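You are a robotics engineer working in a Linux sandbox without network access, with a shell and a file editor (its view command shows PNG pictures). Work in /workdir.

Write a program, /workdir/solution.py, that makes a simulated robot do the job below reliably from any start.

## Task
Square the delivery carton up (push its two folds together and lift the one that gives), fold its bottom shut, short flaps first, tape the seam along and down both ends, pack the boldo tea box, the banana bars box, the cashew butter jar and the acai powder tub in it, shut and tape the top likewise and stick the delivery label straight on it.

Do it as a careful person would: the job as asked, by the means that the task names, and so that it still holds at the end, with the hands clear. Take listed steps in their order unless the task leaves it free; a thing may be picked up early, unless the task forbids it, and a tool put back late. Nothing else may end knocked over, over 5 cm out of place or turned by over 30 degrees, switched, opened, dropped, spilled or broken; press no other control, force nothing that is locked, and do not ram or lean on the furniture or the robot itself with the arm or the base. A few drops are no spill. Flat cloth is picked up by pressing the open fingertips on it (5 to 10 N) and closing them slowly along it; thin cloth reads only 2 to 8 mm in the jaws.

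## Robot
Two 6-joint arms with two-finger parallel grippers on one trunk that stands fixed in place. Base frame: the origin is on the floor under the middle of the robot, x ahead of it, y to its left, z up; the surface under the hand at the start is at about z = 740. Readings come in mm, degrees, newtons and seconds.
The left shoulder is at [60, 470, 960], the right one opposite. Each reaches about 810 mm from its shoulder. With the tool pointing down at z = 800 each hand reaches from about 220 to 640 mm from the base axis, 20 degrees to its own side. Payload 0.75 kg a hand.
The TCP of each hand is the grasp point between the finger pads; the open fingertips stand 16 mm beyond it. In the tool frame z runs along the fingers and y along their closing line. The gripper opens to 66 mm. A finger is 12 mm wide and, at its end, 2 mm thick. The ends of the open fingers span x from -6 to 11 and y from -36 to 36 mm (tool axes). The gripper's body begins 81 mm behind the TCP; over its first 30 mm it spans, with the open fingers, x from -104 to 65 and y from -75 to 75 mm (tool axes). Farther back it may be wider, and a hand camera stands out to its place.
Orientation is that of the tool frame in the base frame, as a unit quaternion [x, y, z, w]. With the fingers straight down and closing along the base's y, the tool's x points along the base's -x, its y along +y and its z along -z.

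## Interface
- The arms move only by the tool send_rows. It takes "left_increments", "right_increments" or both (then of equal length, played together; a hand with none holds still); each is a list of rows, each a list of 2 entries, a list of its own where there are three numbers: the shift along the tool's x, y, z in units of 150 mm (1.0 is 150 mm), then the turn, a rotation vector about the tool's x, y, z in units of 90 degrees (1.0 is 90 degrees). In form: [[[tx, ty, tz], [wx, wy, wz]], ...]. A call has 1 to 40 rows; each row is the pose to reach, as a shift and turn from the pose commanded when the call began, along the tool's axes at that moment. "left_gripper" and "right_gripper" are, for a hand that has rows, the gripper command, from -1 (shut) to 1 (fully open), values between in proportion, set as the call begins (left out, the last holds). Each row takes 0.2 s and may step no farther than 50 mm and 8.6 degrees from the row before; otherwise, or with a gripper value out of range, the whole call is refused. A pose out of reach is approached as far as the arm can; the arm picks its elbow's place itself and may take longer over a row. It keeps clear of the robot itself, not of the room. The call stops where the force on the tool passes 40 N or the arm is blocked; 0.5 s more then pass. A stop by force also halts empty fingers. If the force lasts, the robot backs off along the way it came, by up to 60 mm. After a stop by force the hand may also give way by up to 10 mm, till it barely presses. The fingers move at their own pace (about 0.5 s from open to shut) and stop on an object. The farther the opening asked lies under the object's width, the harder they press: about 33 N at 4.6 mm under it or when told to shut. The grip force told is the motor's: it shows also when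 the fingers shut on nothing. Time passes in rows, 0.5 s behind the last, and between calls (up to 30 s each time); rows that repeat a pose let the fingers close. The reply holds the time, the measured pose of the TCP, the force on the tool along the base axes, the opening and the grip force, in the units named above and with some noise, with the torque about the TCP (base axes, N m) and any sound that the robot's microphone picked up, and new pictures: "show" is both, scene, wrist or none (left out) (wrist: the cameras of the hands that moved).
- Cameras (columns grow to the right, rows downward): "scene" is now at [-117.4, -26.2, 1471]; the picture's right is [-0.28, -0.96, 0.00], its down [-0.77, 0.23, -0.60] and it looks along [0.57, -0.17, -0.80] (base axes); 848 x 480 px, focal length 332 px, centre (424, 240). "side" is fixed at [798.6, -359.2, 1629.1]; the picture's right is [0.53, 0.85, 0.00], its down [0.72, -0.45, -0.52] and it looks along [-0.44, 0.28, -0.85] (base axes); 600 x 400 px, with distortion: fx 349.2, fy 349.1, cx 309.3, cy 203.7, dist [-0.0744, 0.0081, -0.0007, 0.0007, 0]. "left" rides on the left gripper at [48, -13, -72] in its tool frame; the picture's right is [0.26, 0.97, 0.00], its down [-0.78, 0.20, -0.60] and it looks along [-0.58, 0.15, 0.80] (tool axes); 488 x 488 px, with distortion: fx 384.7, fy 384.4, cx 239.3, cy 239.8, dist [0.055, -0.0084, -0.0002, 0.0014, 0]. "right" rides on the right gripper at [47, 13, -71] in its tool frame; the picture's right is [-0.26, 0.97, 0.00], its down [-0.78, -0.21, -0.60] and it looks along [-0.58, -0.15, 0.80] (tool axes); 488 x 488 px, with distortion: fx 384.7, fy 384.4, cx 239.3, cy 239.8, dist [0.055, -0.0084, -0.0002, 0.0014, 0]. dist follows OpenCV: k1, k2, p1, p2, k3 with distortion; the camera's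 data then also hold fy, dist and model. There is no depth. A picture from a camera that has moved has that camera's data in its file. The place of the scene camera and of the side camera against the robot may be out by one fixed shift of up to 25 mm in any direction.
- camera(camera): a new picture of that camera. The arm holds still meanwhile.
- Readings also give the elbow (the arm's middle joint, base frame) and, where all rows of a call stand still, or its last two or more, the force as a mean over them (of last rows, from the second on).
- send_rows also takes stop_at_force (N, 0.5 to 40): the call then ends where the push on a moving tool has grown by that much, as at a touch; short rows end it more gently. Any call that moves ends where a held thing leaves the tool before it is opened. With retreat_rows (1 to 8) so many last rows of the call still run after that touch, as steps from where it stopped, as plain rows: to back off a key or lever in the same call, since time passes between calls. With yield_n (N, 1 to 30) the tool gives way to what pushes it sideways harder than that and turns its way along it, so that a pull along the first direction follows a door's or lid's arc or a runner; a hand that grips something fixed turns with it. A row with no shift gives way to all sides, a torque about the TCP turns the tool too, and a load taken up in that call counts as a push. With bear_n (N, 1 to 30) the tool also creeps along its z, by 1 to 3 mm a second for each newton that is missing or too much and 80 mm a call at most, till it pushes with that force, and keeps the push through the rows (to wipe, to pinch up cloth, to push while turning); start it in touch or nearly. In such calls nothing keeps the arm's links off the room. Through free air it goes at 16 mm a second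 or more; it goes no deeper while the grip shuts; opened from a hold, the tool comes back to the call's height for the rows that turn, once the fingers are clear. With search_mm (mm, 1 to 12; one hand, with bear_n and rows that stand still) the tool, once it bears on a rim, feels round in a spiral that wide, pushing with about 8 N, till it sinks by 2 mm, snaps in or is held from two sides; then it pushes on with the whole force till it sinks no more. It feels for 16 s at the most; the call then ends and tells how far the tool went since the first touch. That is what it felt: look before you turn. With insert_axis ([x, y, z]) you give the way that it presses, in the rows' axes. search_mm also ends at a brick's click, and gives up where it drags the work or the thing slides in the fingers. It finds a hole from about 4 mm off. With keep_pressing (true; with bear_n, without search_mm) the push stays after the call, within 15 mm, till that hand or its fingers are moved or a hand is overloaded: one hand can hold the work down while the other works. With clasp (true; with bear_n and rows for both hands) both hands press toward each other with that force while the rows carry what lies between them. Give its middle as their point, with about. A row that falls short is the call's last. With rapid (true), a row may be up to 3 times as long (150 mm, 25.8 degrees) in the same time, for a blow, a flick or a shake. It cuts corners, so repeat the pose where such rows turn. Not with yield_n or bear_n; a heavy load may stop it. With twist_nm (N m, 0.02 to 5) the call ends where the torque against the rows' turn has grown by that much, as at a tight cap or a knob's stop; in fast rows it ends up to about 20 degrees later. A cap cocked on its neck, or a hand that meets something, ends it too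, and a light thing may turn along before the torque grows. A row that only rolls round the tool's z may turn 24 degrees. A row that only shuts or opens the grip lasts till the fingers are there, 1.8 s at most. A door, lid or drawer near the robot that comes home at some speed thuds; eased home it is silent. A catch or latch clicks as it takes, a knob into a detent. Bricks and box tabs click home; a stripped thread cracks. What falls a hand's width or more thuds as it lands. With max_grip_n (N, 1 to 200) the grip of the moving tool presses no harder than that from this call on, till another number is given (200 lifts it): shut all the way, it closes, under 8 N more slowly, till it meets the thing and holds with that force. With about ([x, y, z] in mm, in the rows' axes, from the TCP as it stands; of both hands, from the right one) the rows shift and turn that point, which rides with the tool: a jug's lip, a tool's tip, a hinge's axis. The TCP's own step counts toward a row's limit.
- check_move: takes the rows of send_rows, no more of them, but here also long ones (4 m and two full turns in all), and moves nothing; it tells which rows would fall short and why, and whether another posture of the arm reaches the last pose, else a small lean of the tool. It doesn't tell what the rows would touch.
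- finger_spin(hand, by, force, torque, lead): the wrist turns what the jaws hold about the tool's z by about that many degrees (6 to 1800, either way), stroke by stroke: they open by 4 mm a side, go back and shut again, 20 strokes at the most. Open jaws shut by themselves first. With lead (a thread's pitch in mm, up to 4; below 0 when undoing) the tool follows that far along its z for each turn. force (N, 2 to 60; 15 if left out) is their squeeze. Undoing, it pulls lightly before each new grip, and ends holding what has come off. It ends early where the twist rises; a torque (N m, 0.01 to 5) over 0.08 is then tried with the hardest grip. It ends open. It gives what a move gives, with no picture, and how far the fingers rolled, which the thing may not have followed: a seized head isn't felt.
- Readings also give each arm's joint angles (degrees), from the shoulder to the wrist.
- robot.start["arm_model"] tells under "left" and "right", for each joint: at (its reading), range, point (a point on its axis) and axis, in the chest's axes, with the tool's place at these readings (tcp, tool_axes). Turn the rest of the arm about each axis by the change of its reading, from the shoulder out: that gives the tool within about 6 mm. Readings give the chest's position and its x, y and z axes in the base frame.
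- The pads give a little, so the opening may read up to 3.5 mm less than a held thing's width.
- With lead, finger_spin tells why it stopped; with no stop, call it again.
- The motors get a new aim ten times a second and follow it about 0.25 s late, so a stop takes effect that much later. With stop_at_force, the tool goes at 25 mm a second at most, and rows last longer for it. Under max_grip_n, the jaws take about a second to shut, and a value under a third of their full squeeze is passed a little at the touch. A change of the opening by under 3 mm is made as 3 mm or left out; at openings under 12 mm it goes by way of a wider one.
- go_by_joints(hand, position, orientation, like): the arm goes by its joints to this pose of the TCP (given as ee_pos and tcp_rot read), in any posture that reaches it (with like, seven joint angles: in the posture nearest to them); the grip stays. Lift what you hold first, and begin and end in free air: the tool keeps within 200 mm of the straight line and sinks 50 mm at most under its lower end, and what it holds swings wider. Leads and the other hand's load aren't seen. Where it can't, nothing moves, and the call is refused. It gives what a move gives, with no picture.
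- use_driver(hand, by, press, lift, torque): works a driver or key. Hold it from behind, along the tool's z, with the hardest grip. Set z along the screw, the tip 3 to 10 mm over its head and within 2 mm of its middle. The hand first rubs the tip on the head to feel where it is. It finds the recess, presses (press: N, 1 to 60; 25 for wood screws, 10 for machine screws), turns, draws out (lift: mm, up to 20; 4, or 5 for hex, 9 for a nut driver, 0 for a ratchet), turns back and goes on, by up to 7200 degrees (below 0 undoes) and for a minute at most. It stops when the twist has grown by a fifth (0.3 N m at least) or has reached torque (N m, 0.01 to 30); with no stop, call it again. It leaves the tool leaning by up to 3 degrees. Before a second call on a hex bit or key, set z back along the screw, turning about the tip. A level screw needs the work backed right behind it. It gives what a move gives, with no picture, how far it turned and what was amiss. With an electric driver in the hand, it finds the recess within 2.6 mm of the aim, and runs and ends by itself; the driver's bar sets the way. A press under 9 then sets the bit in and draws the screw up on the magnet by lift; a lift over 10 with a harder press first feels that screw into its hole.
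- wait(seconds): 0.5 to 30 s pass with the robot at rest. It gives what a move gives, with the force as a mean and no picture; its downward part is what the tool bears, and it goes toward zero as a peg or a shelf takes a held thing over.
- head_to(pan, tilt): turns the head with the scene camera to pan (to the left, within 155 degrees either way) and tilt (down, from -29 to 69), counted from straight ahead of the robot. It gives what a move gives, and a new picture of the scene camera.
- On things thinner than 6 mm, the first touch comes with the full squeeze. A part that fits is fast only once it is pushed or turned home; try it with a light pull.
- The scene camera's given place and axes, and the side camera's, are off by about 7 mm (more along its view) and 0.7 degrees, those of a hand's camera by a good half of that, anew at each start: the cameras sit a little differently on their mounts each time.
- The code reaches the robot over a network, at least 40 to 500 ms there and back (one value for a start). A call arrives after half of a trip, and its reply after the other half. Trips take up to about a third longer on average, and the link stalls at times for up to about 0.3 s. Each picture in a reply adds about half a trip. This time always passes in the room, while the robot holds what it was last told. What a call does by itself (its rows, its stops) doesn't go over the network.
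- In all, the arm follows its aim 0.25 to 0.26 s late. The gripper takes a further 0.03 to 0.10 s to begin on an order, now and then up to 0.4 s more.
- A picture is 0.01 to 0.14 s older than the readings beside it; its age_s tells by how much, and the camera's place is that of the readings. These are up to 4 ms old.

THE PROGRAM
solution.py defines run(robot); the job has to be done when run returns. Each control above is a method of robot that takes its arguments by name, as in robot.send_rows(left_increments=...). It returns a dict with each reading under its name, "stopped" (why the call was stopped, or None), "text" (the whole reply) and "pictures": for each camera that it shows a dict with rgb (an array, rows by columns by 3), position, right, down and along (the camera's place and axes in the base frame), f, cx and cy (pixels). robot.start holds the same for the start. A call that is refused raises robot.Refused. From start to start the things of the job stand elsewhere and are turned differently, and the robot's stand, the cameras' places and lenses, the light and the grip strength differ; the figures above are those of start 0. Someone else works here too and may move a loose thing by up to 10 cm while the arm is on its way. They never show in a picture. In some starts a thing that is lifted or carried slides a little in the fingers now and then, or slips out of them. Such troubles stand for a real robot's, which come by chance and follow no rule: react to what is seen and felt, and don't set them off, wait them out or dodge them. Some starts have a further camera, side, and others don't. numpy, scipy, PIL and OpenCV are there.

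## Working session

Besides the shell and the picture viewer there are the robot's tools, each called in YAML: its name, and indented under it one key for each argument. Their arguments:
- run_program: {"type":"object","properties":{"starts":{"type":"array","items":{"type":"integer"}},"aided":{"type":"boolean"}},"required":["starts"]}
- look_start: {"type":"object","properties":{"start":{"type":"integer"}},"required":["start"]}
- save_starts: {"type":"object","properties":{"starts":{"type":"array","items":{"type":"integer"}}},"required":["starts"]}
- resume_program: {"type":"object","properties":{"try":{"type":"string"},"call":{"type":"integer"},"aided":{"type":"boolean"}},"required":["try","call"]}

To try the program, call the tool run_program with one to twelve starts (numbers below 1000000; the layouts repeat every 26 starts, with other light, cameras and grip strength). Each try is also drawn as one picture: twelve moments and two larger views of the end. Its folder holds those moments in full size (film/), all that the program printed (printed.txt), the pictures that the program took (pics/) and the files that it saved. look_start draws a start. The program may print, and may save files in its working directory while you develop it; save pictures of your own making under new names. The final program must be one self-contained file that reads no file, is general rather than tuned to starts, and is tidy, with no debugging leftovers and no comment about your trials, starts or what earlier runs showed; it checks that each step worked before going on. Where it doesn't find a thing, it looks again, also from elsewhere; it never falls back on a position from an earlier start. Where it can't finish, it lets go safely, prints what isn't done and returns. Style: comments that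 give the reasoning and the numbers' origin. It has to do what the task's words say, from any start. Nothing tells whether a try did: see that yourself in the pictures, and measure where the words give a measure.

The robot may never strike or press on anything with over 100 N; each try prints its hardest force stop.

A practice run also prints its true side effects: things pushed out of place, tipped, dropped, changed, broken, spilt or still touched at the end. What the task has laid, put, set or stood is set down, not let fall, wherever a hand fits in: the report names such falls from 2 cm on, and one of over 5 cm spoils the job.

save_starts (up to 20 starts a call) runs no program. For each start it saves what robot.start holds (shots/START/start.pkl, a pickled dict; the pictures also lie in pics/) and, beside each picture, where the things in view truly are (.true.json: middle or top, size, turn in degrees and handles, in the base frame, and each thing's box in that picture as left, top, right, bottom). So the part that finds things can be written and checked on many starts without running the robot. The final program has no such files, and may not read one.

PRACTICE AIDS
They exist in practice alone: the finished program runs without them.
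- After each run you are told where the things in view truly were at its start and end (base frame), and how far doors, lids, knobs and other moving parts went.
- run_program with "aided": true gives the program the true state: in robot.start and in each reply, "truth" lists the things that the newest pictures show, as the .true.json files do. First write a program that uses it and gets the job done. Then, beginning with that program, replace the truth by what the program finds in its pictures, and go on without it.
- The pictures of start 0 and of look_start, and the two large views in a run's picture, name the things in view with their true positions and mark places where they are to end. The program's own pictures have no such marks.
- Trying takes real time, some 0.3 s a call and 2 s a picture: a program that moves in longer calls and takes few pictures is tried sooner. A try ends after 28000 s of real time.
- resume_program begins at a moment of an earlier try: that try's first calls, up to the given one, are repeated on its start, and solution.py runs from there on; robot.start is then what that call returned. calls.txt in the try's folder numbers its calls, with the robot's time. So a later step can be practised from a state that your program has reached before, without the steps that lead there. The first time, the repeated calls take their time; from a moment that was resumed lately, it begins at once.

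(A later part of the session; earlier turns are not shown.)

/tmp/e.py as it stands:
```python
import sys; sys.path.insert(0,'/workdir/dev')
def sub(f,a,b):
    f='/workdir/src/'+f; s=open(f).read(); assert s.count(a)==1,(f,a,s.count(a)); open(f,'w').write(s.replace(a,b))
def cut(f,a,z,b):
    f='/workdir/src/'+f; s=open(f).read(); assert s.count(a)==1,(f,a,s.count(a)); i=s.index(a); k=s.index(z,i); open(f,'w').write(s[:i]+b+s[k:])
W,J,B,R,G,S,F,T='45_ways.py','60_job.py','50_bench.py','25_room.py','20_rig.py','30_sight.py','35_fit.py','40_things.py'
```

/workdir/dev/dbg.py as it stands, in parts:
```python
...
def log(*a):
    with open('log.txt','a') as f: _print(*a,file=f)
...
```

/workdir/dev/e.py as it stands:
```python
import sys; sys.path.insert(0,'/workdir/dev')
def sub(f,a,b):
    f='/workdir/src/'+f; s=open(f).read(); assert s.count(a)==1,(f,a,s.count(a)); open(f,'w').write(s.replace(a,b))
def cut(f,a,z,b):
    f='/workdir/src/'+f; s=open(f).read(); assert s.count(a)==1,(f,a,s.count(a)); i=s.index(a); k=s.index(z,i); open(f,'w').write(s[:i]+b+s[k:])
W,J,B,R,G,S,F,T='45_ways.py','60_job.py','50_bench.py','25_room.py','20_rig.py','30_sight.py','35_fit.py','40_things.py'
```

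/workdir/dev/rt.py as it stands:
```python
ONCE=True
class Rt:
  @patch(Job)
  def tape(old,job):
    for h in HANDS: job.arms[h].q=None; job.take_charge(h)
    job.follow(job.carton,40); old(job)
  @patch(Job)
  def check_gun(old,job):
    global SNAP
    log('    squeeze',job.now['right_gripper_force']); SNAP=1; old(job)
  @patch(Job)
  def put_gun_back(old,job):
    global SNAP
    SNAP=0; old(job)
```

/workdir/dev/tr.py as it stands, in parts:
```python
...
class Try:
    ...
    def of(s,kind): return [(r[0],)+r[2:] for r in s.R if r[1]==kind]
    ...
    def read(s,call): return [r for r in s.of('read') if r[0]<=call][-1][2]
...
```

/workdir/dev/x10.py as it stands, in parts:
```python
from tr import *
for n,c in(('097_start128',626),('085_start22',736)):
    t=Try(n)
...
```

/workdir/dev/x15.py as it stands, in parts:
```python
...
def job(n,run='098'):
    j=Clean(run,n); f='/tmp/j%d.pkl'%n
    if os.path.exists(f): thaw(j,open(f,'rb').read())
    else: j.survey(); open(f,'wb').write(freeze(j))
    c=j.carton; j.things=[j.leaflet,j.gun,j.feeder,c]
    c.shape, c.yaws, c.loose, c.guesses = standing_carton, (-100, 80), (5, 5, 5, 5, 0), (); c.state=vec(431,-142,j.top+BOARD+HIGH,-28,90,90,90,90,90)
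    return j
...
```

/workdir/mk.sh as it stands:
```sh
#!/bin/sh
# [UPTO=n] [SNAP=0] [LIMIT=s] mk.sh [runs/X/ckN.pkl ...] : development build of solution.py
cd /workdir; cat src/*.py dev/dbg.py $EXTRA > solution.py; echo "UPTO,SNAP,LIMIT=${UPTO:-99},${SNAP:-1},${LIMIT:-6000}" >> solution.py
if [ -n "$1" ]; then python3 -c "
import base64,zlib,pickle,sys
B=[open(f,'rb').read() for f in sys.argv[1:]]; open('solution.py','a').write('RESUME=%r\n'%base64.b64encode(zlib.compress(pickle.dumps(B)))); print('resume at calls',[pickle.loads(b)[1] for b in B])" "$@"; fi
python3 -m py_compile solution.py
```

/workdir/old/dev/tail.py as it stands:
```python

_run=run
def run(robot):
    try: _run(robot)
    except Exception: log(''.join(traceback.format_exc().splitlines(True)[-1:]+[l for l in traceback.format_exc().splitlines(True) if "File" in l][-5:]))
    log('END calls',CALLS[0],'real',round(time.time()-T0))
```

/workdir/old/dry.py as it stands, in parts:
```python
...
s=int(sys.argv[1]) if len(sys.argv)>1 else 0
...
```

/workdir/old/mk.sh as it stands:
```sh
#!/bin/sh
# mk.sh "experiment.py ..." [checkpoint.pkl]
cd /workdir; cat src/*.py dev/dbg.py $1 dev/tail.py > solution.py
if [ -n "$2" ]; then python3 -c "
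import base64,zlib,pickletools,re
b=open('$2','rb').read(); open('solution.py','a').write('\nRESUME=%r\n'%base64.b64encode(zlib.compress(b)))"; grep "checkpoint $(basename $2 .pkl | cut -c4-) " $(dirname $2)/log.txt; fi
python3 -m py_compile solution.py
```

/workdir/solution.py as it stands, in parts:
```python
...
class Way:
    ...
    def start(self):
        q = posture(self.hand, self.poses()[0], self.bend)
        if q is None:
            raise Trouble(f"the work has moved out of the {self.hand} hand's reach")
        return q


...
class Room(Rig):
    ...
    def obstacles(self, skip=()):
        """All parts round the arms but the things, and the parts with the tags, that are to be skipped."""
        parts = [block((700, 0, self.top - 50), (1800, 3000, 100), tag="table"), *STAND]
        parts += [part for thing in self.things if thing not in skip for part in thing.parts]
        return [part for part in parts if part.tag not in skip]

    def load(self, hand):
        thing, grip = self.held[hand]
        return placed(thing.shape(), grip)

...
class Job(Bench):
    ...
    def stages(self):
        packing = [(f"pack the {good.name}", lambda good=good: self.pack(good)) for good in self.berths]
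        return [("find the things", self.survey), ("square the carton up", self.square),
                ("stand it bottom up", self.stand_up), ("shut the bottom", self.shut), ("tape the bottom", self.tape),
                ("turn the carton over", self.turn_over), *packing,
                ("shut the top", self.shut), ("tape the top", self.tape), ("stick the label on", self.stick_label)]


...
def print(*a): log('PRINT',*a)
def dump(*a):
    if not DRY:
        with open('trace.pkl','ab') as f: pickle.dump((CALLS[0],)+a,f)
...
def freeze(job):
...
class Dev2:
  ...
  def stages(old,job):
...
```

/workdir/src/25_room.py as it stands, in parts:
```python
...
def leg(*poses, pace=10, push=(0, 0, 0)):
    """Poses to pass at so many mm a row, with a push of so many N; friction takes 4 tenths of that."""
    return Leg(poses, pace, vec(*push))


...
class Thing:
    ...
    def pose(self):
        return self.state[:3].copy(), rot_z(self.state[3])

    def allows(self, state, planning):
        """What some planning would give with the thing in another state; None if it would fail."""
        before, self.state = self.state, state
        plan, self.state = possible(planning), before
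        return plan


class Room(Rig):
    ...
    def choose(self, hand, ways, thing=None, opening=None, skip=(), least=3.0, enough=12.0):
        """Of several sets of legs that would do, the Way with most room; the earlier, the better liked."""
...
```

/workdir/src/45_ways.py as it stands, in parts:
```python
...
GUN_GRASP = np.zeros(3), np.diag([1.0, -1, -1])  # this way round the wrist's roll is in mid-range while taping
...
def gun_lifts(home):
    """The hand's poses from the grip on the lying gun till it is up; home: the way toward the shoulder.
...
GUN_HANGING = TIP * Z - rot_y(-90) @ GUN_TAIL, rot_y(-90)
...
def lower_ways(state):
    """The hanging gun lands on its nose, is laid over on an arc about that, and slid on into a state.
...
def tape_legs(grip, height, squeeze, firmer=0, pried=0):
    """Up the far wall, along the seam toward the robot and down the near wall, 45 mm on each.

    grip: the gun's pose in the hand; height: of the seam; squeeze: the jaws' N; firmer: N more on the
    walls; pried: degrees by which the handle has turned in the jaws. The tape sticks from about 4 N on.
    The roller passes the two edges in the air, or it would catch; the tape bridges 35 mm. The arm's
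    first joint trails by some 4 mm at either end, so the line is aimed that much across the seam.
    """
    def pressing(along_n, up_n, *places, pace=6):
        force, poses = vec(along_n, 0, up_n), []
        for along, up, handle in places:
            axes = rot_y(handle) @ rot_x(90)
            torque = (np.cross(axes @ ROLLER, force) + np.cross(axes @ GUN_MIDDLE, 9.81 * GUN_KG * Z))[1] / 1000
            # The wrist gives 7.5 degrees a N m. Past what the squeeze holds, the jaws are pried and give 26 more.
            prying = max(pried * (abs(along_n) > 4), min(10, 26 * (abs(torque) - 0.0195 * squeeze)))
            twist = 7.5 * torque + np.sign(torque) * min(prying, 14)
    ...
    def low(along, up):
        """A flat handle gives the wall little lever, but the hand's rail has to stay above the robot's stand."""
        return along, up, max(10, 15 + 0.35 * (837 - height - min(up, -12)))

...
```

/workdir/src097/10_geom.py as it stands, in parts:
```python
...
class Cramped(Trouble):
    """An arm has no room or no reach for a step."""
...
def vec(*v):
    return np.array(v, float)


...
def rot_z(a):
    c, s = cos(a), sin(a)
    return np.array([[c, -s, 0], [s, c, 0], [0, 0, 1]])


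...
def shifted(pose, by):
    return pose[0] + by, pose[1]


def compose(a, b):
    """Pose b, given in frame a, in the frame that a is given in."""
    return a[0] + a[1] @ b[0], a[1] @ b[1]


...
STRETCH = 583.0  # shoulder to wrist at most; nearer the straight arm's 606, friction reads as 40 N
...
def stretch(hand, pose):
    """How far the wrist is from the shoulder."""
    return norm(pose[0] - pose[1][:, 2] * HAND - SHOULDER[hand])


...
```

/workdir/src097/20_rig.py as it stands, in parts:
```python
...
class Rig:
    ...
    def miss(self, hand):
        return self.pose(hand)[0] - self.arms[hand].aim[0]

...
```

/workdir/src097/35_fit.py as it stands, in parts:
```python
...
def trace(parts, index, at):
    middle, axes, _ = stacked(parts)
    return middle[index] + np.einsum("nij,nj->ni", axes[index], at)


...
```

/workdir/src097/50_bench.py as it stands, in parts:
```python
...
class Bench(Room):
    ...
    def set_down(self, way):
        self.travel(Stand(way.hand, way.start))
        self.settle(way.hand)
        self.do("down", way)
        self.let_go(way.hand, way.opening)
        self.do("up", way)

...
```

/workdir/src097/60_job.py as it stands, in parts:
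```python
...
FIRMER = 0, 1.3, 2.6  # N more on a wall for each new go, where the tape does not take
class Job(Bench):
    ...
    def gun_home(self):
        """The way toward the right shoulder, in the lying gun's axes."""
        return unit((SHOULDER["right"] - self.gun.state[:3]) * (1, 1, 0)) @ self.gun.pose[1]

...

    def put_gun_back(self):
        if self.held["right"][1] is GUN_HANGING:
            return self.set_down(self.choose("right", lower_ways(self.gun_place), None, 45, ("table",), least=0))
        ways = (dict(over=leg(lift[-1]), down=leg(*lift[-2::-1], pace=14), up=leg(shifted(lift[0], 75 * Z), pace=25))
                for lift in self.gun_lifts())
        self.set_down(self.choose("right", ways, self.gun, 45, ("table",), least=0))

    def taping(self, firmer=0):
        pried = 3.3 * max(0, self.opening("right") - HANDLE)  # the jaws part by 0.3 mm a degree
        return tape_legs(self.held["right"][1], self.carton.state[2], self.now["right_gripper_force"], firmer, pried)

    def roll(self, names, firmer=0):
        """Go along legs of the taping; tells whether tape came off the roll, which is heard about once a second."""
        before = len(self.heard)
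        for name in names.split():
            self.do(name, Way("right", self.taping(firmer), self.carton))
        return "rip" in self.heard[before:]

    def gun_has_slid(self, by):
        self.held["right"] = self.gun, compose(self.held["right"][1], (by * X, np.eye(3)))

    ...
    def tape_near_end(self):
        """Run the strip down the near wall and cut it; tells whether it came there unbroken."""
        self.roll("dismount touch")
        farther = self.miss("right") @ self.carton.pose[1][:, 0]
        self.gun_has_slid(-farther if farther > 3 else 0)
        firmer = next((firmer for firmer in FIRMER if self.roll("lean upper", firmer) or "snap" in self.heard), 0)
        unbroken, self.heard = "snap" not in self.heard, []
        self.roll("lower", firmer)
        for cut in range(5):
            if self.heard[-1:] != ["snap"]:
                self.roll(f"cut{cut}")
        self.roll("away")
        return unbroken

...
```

```bash
cd /workdir; cat runs/100_start136/log.txt | cut -c1-250; cat runs/100_start136/printed.txt; cat runs/100_start136/calls.txt | tail -5
```

```text
  EXC ModuleNotFoundError: No module named 'pv' < thaw:2727 < stages:2745 < run:2613 < run:2759
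END #0 t1109 real 2341
591 1109.3 s camera
592 1109.5 s camera
593 1109.8 s camera
594 1110.0 s camera
595 1113.1 s head_to
```

```bash
cd /workdir/dev && python3 - <<'E'
import x15
from x15 import *
x15.__name__='pv'
j=job(136); j.loose_goods=[]; j.sprung=(88,52,88,52); j.carton.state[4:8]=j.sprung
for k in('d','files','k','bend'): vars(j).pop(k,None)
b=freeze(j); import pickletools
print({a for op,a,_ in pickletools.genops(b) if isinstance(a,str) and a in('pv','cl','x15','__main__')})
pickle.dump((11,591,b),open('/tmp/ck136.pkl','wb'))
E
cd ..; UPTO=12 SNAP=0 LIMIT=700 EXTRA=dev/rt.py ./mk.sh /tmp/ck136.pkl; cd /tmp && python3 - <<'E'
import runpy,pickle
g=runpy.run_path('/workdir/solution.py')
class F: start=pickle.load(open('/workdir/shots/136/start.pkl','rb'))
j=g['Job'](F); print([n for n,_ in j.stages()],j.carton.state,len(j.obstacles()))
E
```

```text
set()
resume at calls [591]
['tape the top', 'stick the label on'] [ 431.  -142.   846.3  -28.    88.    52.    88.    52.    90. ] 25
```

resume_program:
  try: "098_start136"
  call: 591
  aided: true

```text
start 136: the program ran to its end; ended at 1259 s after 104 calls; force stops 0; side effects: none; picture: runs/101_start136/film.png
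truly, at the start (base frame, mm): delivery carton middle [460.0, -285.0, 742.0], turned -119.0 degrees; boldo tea box middle [333.0, 29.0, 770.0], turned 166.0 degrees; delivery carton inside top [421.0, -263.0, 818.0], turned -119.0 degrees; banana bars box middle [427.0, -89.0, 761.0], turned 172.0 degrees; cashew butter jar middle [307.0, 166.0, 773.0], turned 167.0 degrees; acai powder tub middle [512.0, 145.0, 777.0], turned 1.0 degrees; delivery label middle [513.0, 19.0, 815.0], turned -93.0 degrees; label feeder middle [539.0, 18.0, 777.0], turned -93.0 degrees; delivery carton left bottom flap middle [403.0, -213.0, 748.0], turned to 0.0 degrees (shut 90.0, open 0.0); delivery carton front bottom flap middle [382.0, -242.0, 742.0], turned to 0.0 degrees (shut 90.0, open 0.0); delivery carton back bottom flap middle [309.0, -372.0, 751.0], turned to 0.0 degrees (shut 90.0, open 0.0); delivery carton left wall middle [477.0, -254.0, 748.0], turned to 2.0 degrees (shut 90.0, open 0.0); delivery carton back wall middle [386.0, -416.0, 751.0], turned to 178.0 degrees (shut 90.0, open 0.0); delivery carton right bottom flap middle [295.0, -405.0, 744.0], turned to -0.0 degrees (shut 90.0, open 0.0); delivery carton right wall middle [369.0, -447.0, 744.0], turned to 2.0 degrees (shut 90.0, open 0.0); delivery carton left top flap middle [551.0, -296.0, 748.0], turned to 0.0 degrees (shut 90.0, open 0.0)
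truly, at the end (base frame, mm): delivery carton middle [461.0, -87.0, 792.0], turned -28.0 degrees; delivery label middle [513.0, 19.0, 815.0], turned -93.0 degrees; green tape gun middle [397.0, -649.0, 769.0], turned -6.0 degrees; delivery carton back wall middle [394.0, -226.0, 792.0], turned to 92.5 degrees (shut 90.0, open 0.0)
truly, parts that move: delivery carton left bottom flap turns from 90 (shut) to 0 (open) degrees: 0 at the start, 0 to 0 on the way, 0 at the end; delivery carton front bottom flap turns from 90 (shut) to 0 (open) degrees: 0 at the start, 0 to 90 on the way, 90 at the end; delivery carton back bottom flap turns from 90 (shut) to 0 (open) degrees: 0 at the start, 0 to 90 on the way, 90 at the end; delivery carton left wall turns from 90 (shut) to 0 (open) degrees: 2 at the start, 2 to 87.5 on the way, 87.5 at the end; delivery carton back wall turns from 90 (shut) to 0 (open) degrees: 178 at the start, 92.5 to 178 on the way, 92.5 at the end; delivery carton right bottom flap turns from 90 (shut) to 0 (open) degrees: -0 at the start, -0 to 89.7 on the way, 89.7 at the end; delivery carton right wall turns from 90 (shut) to 0 (open) degrees: 2 at the start, 2 to 87.5 on the way, 87.5 at the end; delivery carton left top flap turns from 90 (shut) to 0 (open) degrees: 0 at the start, 0 to 90 on the way, 90 at the end
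```

```bash
cd /workdir; D=$(ls -d runs/1*_start136 | tail -1); echo $D; cat $D/log.txt | cut -c1-100 | sed -n '/squeeze/,$p'; cd dev; python3 t5.py $(basename $D)
```

```text
runs/101_start136
    squeeze 20.5
    grip [-1.8  0.1  2.4] [-0.   0.4  0.2]
  #623 t1163 behind R m[-3,0,-2] F[2,2,1] o22 C[458,-83,792] y-28 t90 W87 B:?,89,90,90 T:90,90,90,90
  ! 625 send_rows ['heard: rip'] None
  #626 t1166 stick R m[-3,0,1] F[8,3,-11] o26 C[458,-83,792] y-28 t90 W87 B:?,89,90,90 T:90,90,90,90
  ! 627 send_rows ['heard: rip'] None
  #628 t1168 climb R m[-3,0,3] F[7,1,-12] o26 C[458,-83,792] y-28 t90 W87 B:?,89,90,90 T:90,90,90,90
  #630 t1170 ease R m[-2,1,3] F[-2,0,-8] o22 C[458,-83,792] y-28 t90 W87 B:?,89,90,90 T:90,90,90,90 
  #632 t1173 mount R m[0,1,-1] F[11,8,-9] o22 C[458,-83,792] y-28 t90 W87 B:?,89,90,90 T:90,90,90,90
  ! 633 send_rows ['heard: rip, rip'] None
  #634 t1176 begin R m[4,-1,-2] F[8,6,1] o22 C[458,-83,792] y-28 t90 W87 B:?,89,90,90 T:90,90,90,90 
  #636 t1177 away L m[-1,-1,1] F[1,0,-7] o66 C[458,-83,792] y-28 t90 W87 B:?,89,90,90 T:90,90,90,90 
  ! 638 send_rows ['heard: rip, rip'] None
  #639 t1186 run R m[2,-2,-4] F[4,7,0] o22 C[458,-83,792] y-28 t90 W87 B:?,89,90,90 T:90,90,90,90 
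  ! 640 send_rows ['heard: rip'] None
  #641 t1188 edge R m[0,-2,-4] F[4,7,-1] o22 C[458,-83,792] y-28 t90 W87 B:?,89,90,90 T:90,90,90,90 
  #643 t1192 dip R m[0,-1,-5] F[3,-6,4] o22 C[458,-83,792] y-28 t90 W87 B:?,89,90,90 T:90,90,90,90 
    see carton [644] 0.54 [429,-151,846,-27,90,91,90,89,90] d[1,0,0,0,0,1,0,0,0]
    chose L ['press', 'away'] [4] gap 10 [53,49,56,-151,-36,-41]
  #649 t1201 press L m[-6,0,-4] F[-6,4,23] o65 C[460,-87,792] y-28 t90 W87 B:?,89,90,90 T:90,90,90,9
  #652 t1205 dismount R m[0,-1,-2] F[-1,-2,2] o22 C[460,-87,792] y-28 t90 W87 B:?,89,90,90 T:90,90,9
  #654 t1206 touch R m[0,-1,-2] F[-4,3,2] o22 C[460,-87,792] y-28 t90 W87 B:?,89,90,90 T:90,90,90,90
  #656 t1207 lean R m[19,2,-3] F[0,3,1] o22 C[460,-87,792] y-28 t90 W87 B:?,89,90,90 T:90,90,90,90 
  #658 t1208 upper R m[17,1,-3] F[-3,7,-9] o22 C[460,-87,792] y-28 t90 W87 B:?,89,90,90 T:90,90,90,9
  #660 t1210 lean R m[23,2,-3] F[4,-6,1] o22 C[460,-87,792] y-28 t90 W87 B:?,89,90,90 T:90,90,90,90 
  #662 t1211 upper R m[22,1,-6] F[-3,6,-14] o22 C[460,-87,792] y-28 t90 W87 B:?,89,90,90 T:90,90,90,
  ! 663 send_rows ['heard: snap'] None
  #664 t1213 lean R m[27,3,-4] F[4,-6,2] o22 C[460,-87,792] y-28 t90 W87 B:?,89,90,90 T:90,90,90,90 
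  #666 t1214 upper R m[26,2,-7] F[-4,6,-11] o22 C[460,-87,792] y-28 t90 W87 B:?,89,90,90 T:90,90,90,
  #668 t1216 lower R m[20,2,-2] F[-5,5,-10] o22 C[460,-87,792] y-28 t90 W87 B:?,89,90,90 T:90,90,90,
  ! 669 send_rows ['heard: rip'] None
  #670 t1217 cut0 R m[9,0,2] F[-3,3,-11] o22 C[460,-87,792] y-28 t90 W87 B:?,89,90,90 T:90,90,90,90 
  #672 t1219 cut1 R m[3,0,7] F[-4,4,-5] o22 C[461,-87,792] y-28 t90 W87 B:?,89,90,90 T:90,90,90,90 
  #674 t1220 cut2 R m[-8,0,11] F[-6,6,-1] o23 C[461,-87,792] y-28 t90 W87 B:?,89,90,90 T:90,90,90,90
  #676 t1222 cut3 R m[-16,0,18] F[-10,-1,6] o24 C[461,-87,792] y-28 t90 W87 B:?,89,90,90 T:90,90,90,
  #678 t1223 cut4 R m[-19,1,29] F[-9,-13,30] o24 C[461,-87,792] y-28 t90 W87 B:?,89,90,90 T:90,90,90
  ! 679 send_rows ['heard: snap'] None
  #680 t1225 away R m[-1,-2,-6] F[-1,2,-12] o23 C[461,-87,792] y-28 t90 W87 B:?,89,90,90 T:90,90,90,
  #682 t1227 away L m[0,1,0] F[1,-1,-7] o66 C[461,-87,792] y-28 t90 W87 B:?,89,90,90 T:90,90,90,90 
    chose R ['down', 'up'] [0] gap 38 [-58,51,77,39,114,122]
  #688 t1252 down R m[1,1,2] F[8,-2,-3] o22 
  #690 t1255 up R m[0,-1,0] F[-1,0,-6] o45 
    see carton [691] 0.58 [430,-153,846,-27,90,90,90,88,90] d[0,-1,0,0,0,-1,0,-1,0]
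  EXC <run_path>.Trouble: the tape did not take from end to end < tape:2476 < tape:2773 < go:2752
END #691 t1255 real 559

101_start136:641 ed(45,-71,21)h98 di(28,-5,11)h17 di(-6,2,-0)h16 to(5,3,6)h12 y-3.5 le(30,-6,22)h6 up(35,-7,13)h9 le(37,-10,33)h3 up(40,-10,12)h8 S le(40,-13,33)h2 up(43,-14,13)h8 lo(45,-13,11)h10 R cu0(45,-14,13)h16 cu1(47,-15,12)h27 cu2(43,-14,12)h34 cu3(41,-11,13)h41 cu4(43,-12,13)h39 S
```

```bash
cd /workdir; cd dev; P='dismount|touch|lean|upper|lower|cut0|cut1' python3 t5.py $(cd ../runs; ls -d 085_start*) | sed 's/085_start//'; echo; for d in ../runs/085_start*; do python3 - <<E
from tr import *
T=Try('$(basename $d)'); g=T.of('grip'); print('$d'[17:],g and T.job(g[0][0]).now['right_gripper_force'],end='; ')
E
done; grep -n "dismount=\|touch=pressing" -A1 ../runs/085_start22/solution.py
```

```text
16:294 di(-6,4,-6)h10 to(-1,5,-12)h10 y2.9 R le(-1,3,-16)h10 R up(-1,0,-35)h11 R lo(-0,-0,-49)h11 cu0(-1,1,-49)h36 cu1(-8,-5,-50)h46 S 
16:691 R di(-7,5,-7)h18 to(-0,4,-13)h17 y-3.5 R le(-1,3,-13)h17 R up(-1,0,-35)h23 R lo(-1,0,-43)h28 cu0(-1,0,-46)h35 cu1(-11,-2,-47)h46 S
17:338 di(-2,6,-4)h10 to(-1,5,-11)h10 y0.6 R le(-1,3,-12)h9 R up(-1,2,-31)h10 R lo(-0,2,-51)h11 cu0(-1,4,-54)h37 cu1(-13,1,-52)h48 S 
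17:757 R di(-8,8,-5)h16 to(-1,8,-9)h15 y-2.8 R le(-1,10,-10)h15 R up(-1,7,-33)h22 R lo(-1,7,-47)h28 cu0(-1,9,-51)h36 cu1(-17,7,-49)h48 S
18:282 di(-4,1,-5)h10 R to(-1,2,-11)h10 y2.3 le(-1,2,-15)h10 R up(0,-2,-34)h11 R lo(0,-2,-50)h11 cu0(0,-3,-47)h35 S cu1(-2,-5,-53)h48 
18:826 R di(-7,5,-6)h18 to(-1,3,-9)h16 y-4.2 R le(-1,5,-11)h16 R up(-1,4,-33)h24 R lo(-1,2,-47)h29 cu0(0,4,-47)h36 cu1(-13,-0,-49)h47 S
2:283 di(-6,-0,-6)h9 R to(-0,-2,-9)h9 y2.4 le(-0,-2,-11)h8 R up(0,-3,-34)h10 R lo(-0,-7,-49)h10 cu0(-0,-6,-43)h32 cu1(-0,-6,-50)h46 S 
2:712 R di(-7,-7,-8)h18 to(-2,-8,-13)h18 y-5.5 R le(-2,-8,-14)h18 R up(-2,-9,-34)h25 R lo(-1,-9,-42)h27 cu0(-2,-10,-43)h33 S cu1(-1,-10,-51)h46
21:302 di(-0,-2,-6)h10 R to(-1,-4,-15)h11 y2.3 le(-1,-4,-18)h11 R up(-1,-7,-37)h12 R lo(-1,-7,-54)h12 cu0(-1,-6,-55)h38 S cu1(0,-8,-56)h49 
21:690 R R di(-7,5,-8)h17 to(0,2,-11)h16 y-3.5 R le(-1,2,-15)h17 R up(-2,-0,-36)h24 R lo(-1,-2,-49)h28 cu0(0,-0,-50)h36 cu1(-12,-4,-51)h47 S
22:349 di(-5,-1,-7)h10 R to(-0,-1,-13)h10 y2.6 le(-1,-2,-17)h10 R up(-1,-2,-37)h10 R lo(0,-2,-50)h10 cu0(1,-3,-48)h34 cu1(-0,-5,-54)h48 S
23:354 di(-7,4,-5)h10 to(-1,3,-8)h9 y2.2 R le(-1,3,-11)h9 R up(-0,0,-31)h10 R lo(-1,-1,-49)h10 cu0(-1,-0,-42)h33 cu1(-1,-2,-46)h46 S 
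23:778 di(-6,4,-3)h17 R to(-0,3,-8)h16 y-2.5 le(-1,4,-9)h16 R up(-2,-0,-33)h24 R lo(-2,-2,-42)h27 cu0(-0,-3,-41)h33 cu1(-1,-3,-46)h46 S
24:308 di(-1,-3,-7)h11 R to(-1,-4,-13)h11 y1.3 le(-0,-7,-15)h11 R up(-0,-6,-38)h12 R lo(1,-8,-50)h11 cu0(-0,-6,-49)h36 S cu1(-1,-9,-55)h49 
24:712 R di(-6,4,-4)h17 to(-1,3,-9)h16 y-3.1 R le(-0,3,-8)h16 R up(-0,2,-30)h22 R lo(-0,2,-41)h27 cu0(1,2,-45)h35 cu1(-15,-0,-44)h46 S
25:281 di(-5,1,-8)h10 to(0,1,-13)h9 y1.6 R le(-1,-0,-14)h8 R up(-0,-1,-38)h10 R lo(-0,-1,-55)h11 cu0(-2,-2,-57)h37 cu1(-2,-1,-58)h49 S 
25:686 R di(-5,1,-8)h18 R to(-1,-1,-13)h17 y-4.5 le(-1,-0,-14)h18 R up(-1,-4,-38)h25 R lo(-0,-3,-49)h30 SR cu0(-1,-2,-54)h37 S cu1(-2,-2,-55)h49
35:374 di(-5,3,-8)h10 R to(-1,3,-12)h10 y1.6 le(-1,3,-14)h10 R up(-1,1,-36)h11 R lo(-0,1,-49)h10 cu0(-1,-0,-46)h35 cu1(-1,-2,-52)h48 S
41:303 di(-6,8,-6)h10 to(-1,5,-12)h10 y1.0 R le(-0,4,-15)h10 R up(-1,4,-35)h11 R lo(-2,3,-53)h12 cu0(-1,5,-47)h35 S cu1(-0,1,-50)h48 
41:710 R di(-5,4,-7)h18 to(-1,3,-12)h17 y-2.8 R le(-1,3,-13)h17 R up(-2,1,-36)h24 R lo(-0,2,-42)h27 cu0(-1,3,-47)h35 S cu1(1,2,-51)h48
5:291 di(-6,3,-8)h9 to(-0,1,-13)h9 y1.9 R le(-0,1,-15)h9 R up(1,-4,-37)h10 R lo(-1,-4,-53)h10 cu0(1,-3,-49)h34 cu1(-1,-2,-54)h48 S
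16 32.9; 17 22.8; 18 32.6; 2 33.2; 21 32.7; 22 29.0; 23 33.4; 24 31.8; 25 23.2; 35 32.9; 41 33.2; 5 33.3; 1394:        dismount=pressing(0, 0, low(-END, 18), low(-wall - 3, 16), low(-wall - 9, 4), low(-wall - 6, -4)),
1395:        touch=pressing(3, 0, low(-wall, -11), pace=4), lean=pressing(near, 0, low(-wall, -14), pace=4),
1396-        upper=pressing(near, -1, low(-wall, -30), pace=4), lower=pressing(near, -1, low(-wall, -45), pace=4),
```

```bash
cd /workdir && rm -rf src098 && cp -r src src098 && cd dev && python3 - <<'E'
from e import *
sub(W,"low(-wall - 9, 4), low(-wall - 6, -4)),","low(-wall - 9, 4), low(-wall - 6, -10)),")
sub(W,"touch=pressing(3, 0, low(-wall, -11), pace=4), lean=pressing(near, 0, low(-wall, -14), pace=4),","touch=pressing(3, 0, low(-wall, -17), pace=4), lean=pressing(near, 0, low(-wall, -19), pace=4),")
sub(W,"upper=pressing(near, -1, low(-wall, -30), pace=4)","upper=pressing(near, -1, low(-wall, -32), pace=3.5)")
sub(W,'''    The roller passes the two edges in the air, or it would catch; the tape bridges 35 mm. The arm's
    first joint trails by some 4 mm at either end, so the line is aimed that much across the seam.
''','''    The roller passes the two edges in the air, or it would catch, and meets the near wall well under the
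    edge, or it would ride up; the tape bridges 35 mm. The arm's first joint trails by some 4 mm at
    either end, so the line is aimed that much across the seam.
''')
cut(J,"    def put_gun_back(self):","    def taping(",'''    def gun_put(self):
        ways = (dict(over=leg(lift[-1]), down=leg(*lift[-2::-1], pace=14), up=leg(shifted(lift[0], 75 * Z), pace=25))
                for lift in self.gun_lifts())
        return self.choose("right", ways, self.gun, 45, ("table",), least=0)

    def put_gun_back(self):
        """Lay the gun where it was taken from; a little nearer if that leaves under 20 mm of reach, or no room."""
        gun = self.gun
        if self.held["right"][1] is GUN_HANGING:
            return self.set_down(self.choose("right", lower_ways(self.gun_place), None, 45, ("table",), least=0))
        spare, home = STRETCH - stretch("right", compose(gun.pose, GUN_GRASP)), gun.pose[1] @ self.gun_home()
        for nearer in max(0, 20 - spare) + vec(0, 10, 20):
            state = gun.state + np.r_[nearer * home, 0, 0]
            way = gun.allows(state, self.gun_put)
            if way:
                gun.state = state
                return self.set_down(way)
        raise Cramped("there is no room to put the tape gun back")

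''')
sub(J,'''        farther = self.miss("right") @ self.carton.pose[1][:, 0]
        self.gun_has_slid(-farther if farther > 3 else 0)
        firmer = next((firmer for firmer in FIRMER if self.roll("lean upper", firmer) or "snap" in self.heard), 0)
''','''        along = self.carton.pose[1][:, 0]
        farther = self.miss("right") @ along
        self.gun_has_slid(-farther if farther > 3 else 0)
        firmer = next((firmer for firmer in FIRMER if self.roll("lean upper", firmer) or "snap" in self.heard), 0)
        if self.miss("right") @ along > 14:  # the roller has ridden up onto the top, so the next go is aimed lower
            self.roll("dismount away")
            self.carton.state[2] -= 3
            return False
''')
E
cd ..; awk 'length>120' src/*.py; cat dev/tol.sh; grep -h "chose R \['down', 'up'\]" -B3 runs/0{85_start2,90_start28}/log.txt | grep "see tape gun" | head; cd dev; python3 - <<'E'
from tr import *
for n in range(26):
    D=sorted(d for d in glob.glob('/workdir/runs/0[89]*_start*') if int(d.split('start')[-1])%26==n and os.path.exists(d+'/trace.pkl') and d.split('/')[-1][:3]>='085')
    o=[]
    for d in D:
        import re
        m=re.findall(r'see tape gun \[.*?\] \S+ \[(-?\d+),(-?\d+),(\d+),(-?\d+).*\] d',open(d+'/log.txt').read())
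        if len(m)>1: s=vec(*map(float,m[1])); o.append(round(stretch('right',compose((s[:3],rot_z(s[3])),GUN_GRASP))))
    print(n,o,end='; ')
E
```

```text
#!/bin/bash
# tol.sh LAYOUT x,dy,dyaw ... : dry runs with all stations moved
n=$1; shift; printf '%s\n' "$@" | xargs -P2 -I{} sh -c "echo \"{} \$(OFF={} /workdir/dry.py $n | cut -c1-260)\""
    see tape gun [249] 0.66 [627,-447,763,17] d[1,0,0,0]
    see tape gun [678] 0.68 [627,-448,763,23] d[1,0,0,0]
    see tape gun [204] 0.66 [627,-447,763,17,0] d[0,0,0,0,0]
    see tape gun [204] 0.66 [627,-447,763,17,0] d[0,0,0,0,0]
    see tape gun [423] 0.46 [615,-421,763,41,180] d[-13,27,0,18,180]
    see tape gun [571] 0.40 [617,-422,763,40,180] d[2,0,0,-1,0]
    see tape gun [571] 0.68 [630,-446,763,23,0] d[14,-25,0,-17,-180]
0 [396, 396, 394, 396, 395]; 1 [295]; 2 [562, 562, 561, 561, 564]; 3 [420, 419]; 4 [335, 332]; 5 [404, 404, 405]; 6 [340, 345, 341, 342, 341]; 7 [448, 445]; 8 [409, 409]; 9 [444, 441]; 10 [474, 477, 477]; 11 [517, 518, 517, 515]; 12 [388, 384, 386]; 13 [355, 355, 358]; 14 [541, 546, 544, 542, 542]; 15 [373, 376, 375]; 16 [371, 370, 370, 371]; 17 [306, 305, 305, 308, 305]; 18 [306, 302, 303, 304, 305]; 19 [466, 465, 465, 467, 467]; 20 [517, 517, 521, 516]; 21 [412, 415, 412]; 22 [303, 304, 305, 306, 306]; 23 [358, 350, 355, 355]; 24 [560, 560, 562, 559]; 25 [393, 392, 392]; 
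```

```bash
cd /workdir && ls src && cat mk.sh && diff -r src098 src
```

```text
10_geom.py
20_rig.py
25_room.py
30_sight.py
35_fit.py
40_things.py
45_ways.py
50_bench.py
60_job.py
#!/bin/sh
# [UPTO=n] [SNAP=0] [LIMIT=s] mk.sh [runs/X/ckN.pkl ...] : development build of solution.py
cd /workdir; cat src/*.py dev/dbg.py $EXTRA > solution.py; echo "UPTO,SNAP,LIMIT=${UPTO:-99},${SNAP:-1},${LIMIT:-6000}" >> solution.py
if [ -n "$1" ]; then python3 -c "
import base64,zlib,pickle,sys
B=[open(f,'rb').read() for f in sys.argv[1:]]; open('solution.py','a').write('RESUME=%r\n'%base64.b64encode(zlib.compress(pickle.dumps(B)))); print('resume at calls',[pickle.loads(b)[1] for b in B])" "$@"; fi
python3 -m py_compile solution.py
diff -r src098/45_ways.py src/45_ways.py
280,281c280,282
<     The roller passes the two edges in the air, or it would catch; the tape bridges 35 mm. The arm's
<     first joint trails by some 4 mm at either end, so the line is aimed that much across the seam.
---
>     The roller passes the two edges in the air, or it would catch, and meets the near wall well under the
>     edge, or it would ride up; the tape bridges 35 mm. The arm's first joint trails by some 4 mm at
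>     either end, so the line is aimed that much across the seam.
310,312c311,313
<         dismount=pressing(0, 0, low(-END, 18), low(-wall - 3, 16), low(-wall - 9, 4), low(-wall - 6, -4)),
<         touch=pressing(3, 0, low(-wall, -11), pace=4), lean=pressing(near, 0, low(-wall, -14), pace=4),
<         upper=pressing(near, -1, low(-wall, -30), pace=4), lower=pressing(near, -1, low(-wall, -45), pace=4),
---
>         dismount=pressing(0, 0, low(-END, 18), low(-wall - 3, 16), low(-wall - 9, 4), low(-wall - 6, -10)),
>         touch=pressing(3, 0, low(-wall, -17), pace=4), lean=pressing(near, 0, low(-wall, -19), pace=4),
>         upper=pressing(near, -1, low(-wall, -32), pace=3.5), lower=pressing(near, -1, low(-wall, -45), pace=4),
diff -r src098/60_job.py src/60_job.py
477a478,482
>     def gun_put(self):
>         ways = (dict(over=leg(lift[-1]), down=leg(*lift[-2::-1], pace=14), up=leg(shifted(lift[0], 75 * Z), pace=25))
>                 for lift in self.gun_lifts())
>         return self.choose("right", ways, self.gun, 45, ("table",), least=0)
> 
478a484,485
>         """Lay the gun where it was taken from; a little nearer if that leaves under 20 mm of reach, or no room."""
>         gun = self.gun
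481,483c488,495
<         ways = (dict(over=leg(lift[-1]), down=leg(*lift[-2::-1], pace=14), up=leg(shifted(lift[0], 75 * Z), pace=25))
<                 for lift in self.gun_lifts())
<         self.set_down(self.choose("right", ways, self.gun, 45, ("table",), least=0))
---
>         spare, home = STRETCH - stretch("right", compose(gun.pose, GUN_GRASP)), gun.pose[1] @ self.gun_home()
>         for nearer in max(0, 20 - spare) + vec(0, 10, 20):
>             state = gun.state + np.r_[nearer * home, 0, 0]
>             way = gun.allows(state, self.gun_put)
>             if way:
>                 gun.state = state
>                 return self.set_down(way)
>         raise Cramped("there is no room to put the tape gun back")
524c536,537
<         farther = self.miss("right") @ self.carton.pose[1][:, 0]
---
>         along = self.carton.pose[1][:, 0]
>         farther = self.miss("right") @ along
526a540,543
>         if self.miss("right") @ along > 14:  # the roller has ridden up onto the top, so the next go is aimed lower
>             self.roll("dismount away")
>             self.carton.state[2] -= 3
>             return False
```

```bash
cd /workdir && ./mk.sh && time ./dry.py 2 24 6 14 2>&1 | tail -30; sed -n 440,640p src/60_job.py
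```

```text
2: == 12 stick the label on #357 t845 real 33 shifts 6 exc 0 | END #386 t906 real 34
24: == 12 stick the label on #352 t840 real 38 shifts 6 exc 0 | END #381 t900 real 39
6: == 12 stick the label on #372 t879 real 40 shifts 7 exc 0 | END #401 t938 real 41
14: == 12 stick the label on #358 t842 real 37 shifts 6 exc 0 | END #387 t902 real 39
                yield lift

    def gun_pick(self):
        ways = (dict(over=leg(shifted(lift[0], 75 * Z)), down=leg(lift[0], pace=20), up=leg(*lift[1:], pace=16))
                for lift in self.gun_lifts() if not self.gun.state[4])
        return self.choose("right", ways, self.gun, 45, (self.gun, "table"))

    def right_gun(self):
        """A gun that has fallen wrong side up or awry is hoisted by its tail and laid down in its place."""
        gun = self.gun
        self.take(self.choose("right", hoist_ways(gun.state[4], self.gun_home()), gun, 45, (gun,)), HANDLE, 200, GUN_KG)
        self.held["right"] = gun, GUN_HANGING
        self.put_gun_back()
        self.find(gun)

    def take_gun(self):
        if not possible(self.gun_pick):
            self.right_gun()
        self.take(self.gun_pick(), HANDLE, 200, GUN_KG)
        self.held["right"] = self.gun, inverse(GUN_GRASP)

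    def check_gun(self):
        """Measure how the gun sits in the fingers; it slips mostly by turning about the line between the pads."""
        gun, grip = self.held["right"]
        pose, doubt = compose(self.pose("right"), grip), vec(3, 1, 3, 1, 4, 1)
        seen = self.look("scene"), self.screens(gun), mark_step(gun)

        def shape(x):
            return placed(gun_shape(), compose(pose, (x[:3], turn(x[3:]))))

        def score(x):
            return match(seen[0], shape(x), *seen[1:])[0]
        guesses = (vec(slid, 0, 0, 0, swung, 0) for slid, swung in options((0, 12), (0, 4, 8, -4)))
        x = max((fit(shape, guess, doubt, *seen) for guess in guesses), key=lambda x: score(x) - abs(x[0]) / 400)
        if score(x) < SURE:
            raise Trouble("the tape gun has slipped in the fingers")
        self.held["right"] = gun, compose(grip, (x[:3], turn(x[3:])))

    def gun_put(self):
        ways = (dict(over=leg(lift[-1]), down=leg(*lift[-2::-1], pace=14), up=leg(shifted(lift[0], 75 * Z), pace=25))
                for lift in self.gun_lifts())
        return self.choose("right", ways, self.gun, 45, ("table",), least=0)

    def put_gun_back(self):
        """Lay the gun where it was taken from; a little nearer if that leaves under 20 mm of reach, or no room."""
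        gun = self.gun
        if self.held["right"][1] is GUN_HANGING:
            return self.set_down(self.choose("right", lower_ways(self.gun_place), None, 45, ("table",), least=0))
        spare, home = STRETCH - stretch("right", compose(gun.pose, GUN_GRASP)), gun.pose[1] @ self.gun_home()
        for nearer in max(0, 20 - spare) + vec(0, 10, 20):
            state = gun.state + np.r_[nearer * home, 0, 0]
            way = gun.allows(state, self.gun_put)
            if way:
                gun.state = state
                return self.set_down(way)
        raise Cramped("there is no room to put the tape gun back")

    def taping(self, firmer=0):
        pried = 3.3 * max(0, self.opening("right") - HANDLE)  # the jaws part by 0.3 mm a degree
        return tape_legs(self.held["right"][1], self.carton.state[2], self.now["right_gripper_force"], firmer, pried)

    def roll(self, names, firmer=0):
        """Go along legs of the taping; tells whether tape came off the roll, which is heard about once a second."""
        before = len(self.heard)
        for name in names.split():
            self.do(name, Way("right", self.taping(firmer), self.carton))
        return "rip" in self.heard[before:]

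    def gun_has_slid(self, by):
        self.held["right"] = self.gun, compose(self.held["right"][1], (by * X, np.eye(3)))

    def tape_far_end(self):
        """Start the strip on the far wall and bring it onto the seam; tells whether it took."""
        self.roll("behind")
        self.settle("right")
        firmer = next((firmer for firmer in FIRMER if self.roll("stick", firmer)), None)
        self.heard = []
        self.roll("climb ease", firmer or 0)
        for _ in range(3):
            self.roll("mount")
            if norm(self.miss("right")[:2]) < 6:
                break
            self.gun_has_slid(7)  # it has caught on the edge, so it hangs lower than was thought
        return self.roll("begin") and firmer is not None

    def tape_seam(self):
        """Run on to the near edge. The height of the hand meanwhile shows whether the gun has slid in the jaws."""
        self.roll("run")
        p, R = compose(self.pose("right"), self.held["right"][1])
        high = (p + R @ ROLLER)[2] - (self.carton.state[2] + BOARD + ROLLER_R)
        self.gun_has_slid(high if abs(high) > 4 else 0)
        self.roll("edge dip")

    def tape_near_end(self):
        """Run the strip down the near wall and cut it; tells whether it came there unbroken."""
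        self.roll("dismount touch")
        along = self.carton.pose[1][:, 0]
        farther = self.miss("right") @ along
        self.gun_has_slid(-farther if farther > 3 else 0)
        firmer = next((firmer for firmer in FIRMER if self.roll("lean upper", firmer) or "snap" in self.heard), 0)
        if self.miss("right") @ along > 14:  # the roller has ridden up onto the top, so the next go is aimed lower
            self.roll("dismount away")
            self.carton.state[2] -= 3
            return False
        unbroken, self.heard = "snap" not in self.heard, []
        self.roll("lower", firmer)
        for cut in range(5):
            if self.heard[-1:] != ["snap"]:
                self.roll(f"cut{cut}")
        self.roll("away")
        return unbroken

    def see_strip(self):
        """Correct the carton's place by the strip on its top, which shows best between the hands."""
        def strip(state):
            return placed([block(BOARD * Z, (2 * END, TAPE_WIDTH, 0.2))], (state[:3], rot_z(state[3])))
        carton = self.carton
        carton.state[:4] = fit(strip, carton.state[:4], vec(6, 6, 0, 3), self.look("scene"),
                               self.screens(carton), 8, (12, 8, 4))

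    def strip_shows(self):
        """Whether the seam and 42 mm of the near wall are redder than the card beside them; tape adds 0.45 or more."""
        view, = self.look("scene")
        line = np.r_[np.linspace((100, 0, BOARD), (-100, 0, BOARD), 12), np.linspace((-END, 0, -12), (-END, 0, -39), 5)]
        p, R = self.carton.pose
        left, on, right = (look_up(view.tones, view.project(p + (line + y * Y) @ R.T))[:, 1] for y in (54, 0, -54))
        return (on - (left + right) / 2).min() > 0.25

    def tape(self):
        """Hold the long flaps down and run one strip from the far wall over the seam down the near wall."""
        carton = self.carton
        if not (self.unbroken and self.strip_shows()):
            self.unbroken = False
            self.steer(*FOLDING, 30)
            hold = self.plan("left", hold_shut_ways(), carton, WIDE, (carton, "right"))
            self.park("right")
            self.reach(hold)
            self.do("near press", hold)
            if self.miss("left")[2] > 8:
                raise Trouble("the flaps do not shut")
            self.see_flaps(90, 90, 90, 90)
            self.find(self.gun)
            self.take_gun()
            self.travel(self.choose("right", [self.taping()], carton, None, (carton, "left", "stand"), least=-10))
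            self.check_gun()
            far = self.tape_far_end()
            self.do("away", hold)  # from here on the roller keeps the flaps down
            self.park("left")
            self.tape_seam()
            self.sprung = (90,) * 4
            possible(self.follow, carton, 36)  # the gun may have nudged it, and so may the left hand
            down = self.choose("left", hold_down_ways(), carton, WIDE, (carton,))
            self.travel(down)
            self.do("press", down)
            self.see_strip()
            self.unbroken = self.tape_near_end() and far
            self.do("away", down)
            self.park("left")
            self.put_gun_back()
            self.follow(carton, 40)
        if not (self.unbroken and self.strip_shows()):
            raise Trouble("the tape did not take from end to end")
        self.unbroken = False

    # -- packing
    def turn_over(self):
        """Clasp the carton between both hands and turn it onto its bottom."""
        carton = self.carton
        if carton.state[8]:
            return self.follow(carton, 40)
        self.steer(*FOLDING, 60)
        skip = (carton, *HANDS)
        for y, yaw, sense in options((0, -40, 40, -80, 80), (0, 15, -15, 30), (1, -1)):
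            goal = self.station(TURNED[0] + y, TURNED[1] + yaw, self.top + BOARD + HIGH)
            path = turn_over_path(carton, goal, sense)
            swept = np.vstack([filling(placed(carton_parts((90,) * 4, 0, 90), pose)) for _, pose in path])
            try:
                if gap_between(swept, self.fixtures()) > 10:
                    ways = [self.plan(hand, clasp_ways(path, hand), None, WIDE, skip) for hand in HANDS]
                    break
            except Trouble:
                pass
        else:
            raise Cramped("the hands have no room to turn the carton over")
        self.clasp(ways, swept)
        carton.state, self.sprung = np.r_[goal, 0, 0, 0, 0, 90], (0,) * 4
        self.park(*HANDS)
        self.follow(carton, 40)

    def packing_pick(self, good, least=4):
        berth = fitted(self.berths[good], good)
        return self.choose("right", pick_ways(good, "right", berth.lean, berth.depth, berth.ahead, (-90,)),
                           good, good.opening, (good, "left"), least=least)

    def pack(self, good):
        """The right hand lowers a good into the carton; the left one first brings it within its reach."""
        carton = self.carton
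        if good not in self.loose_goods:
            return
        self.steer(*PACKING)
        for _ in range(3):
real	1m18.007s
user	2m32.199s
sys	0m0.232s
```

```bash
cd /workdir && UPTO=12 SNAP=0 LIMIT=900 EXTRA=dev/rt.py ./mk.sh /tmp/ck136.pkl; cat dev/rt.py
```

```text
resume at calls [591]
ONCE=True
class Rt:
  @patch(Job)
  def tape(old,job):
    for h in HANDS: job.arms[h].q=None; job.take_charge(h)
    job.follow(job.carton,40); old(job)
  @patch(Job)
  def check_gun(old,job):
    global SNAP
    log('    squeeze',job.now['right_gripper_force']); SNAP=1; old(job)
  @patch(Job)
  def put_gun_back(old,job):
    global SNAP
    SNAP=0; old(job)
```

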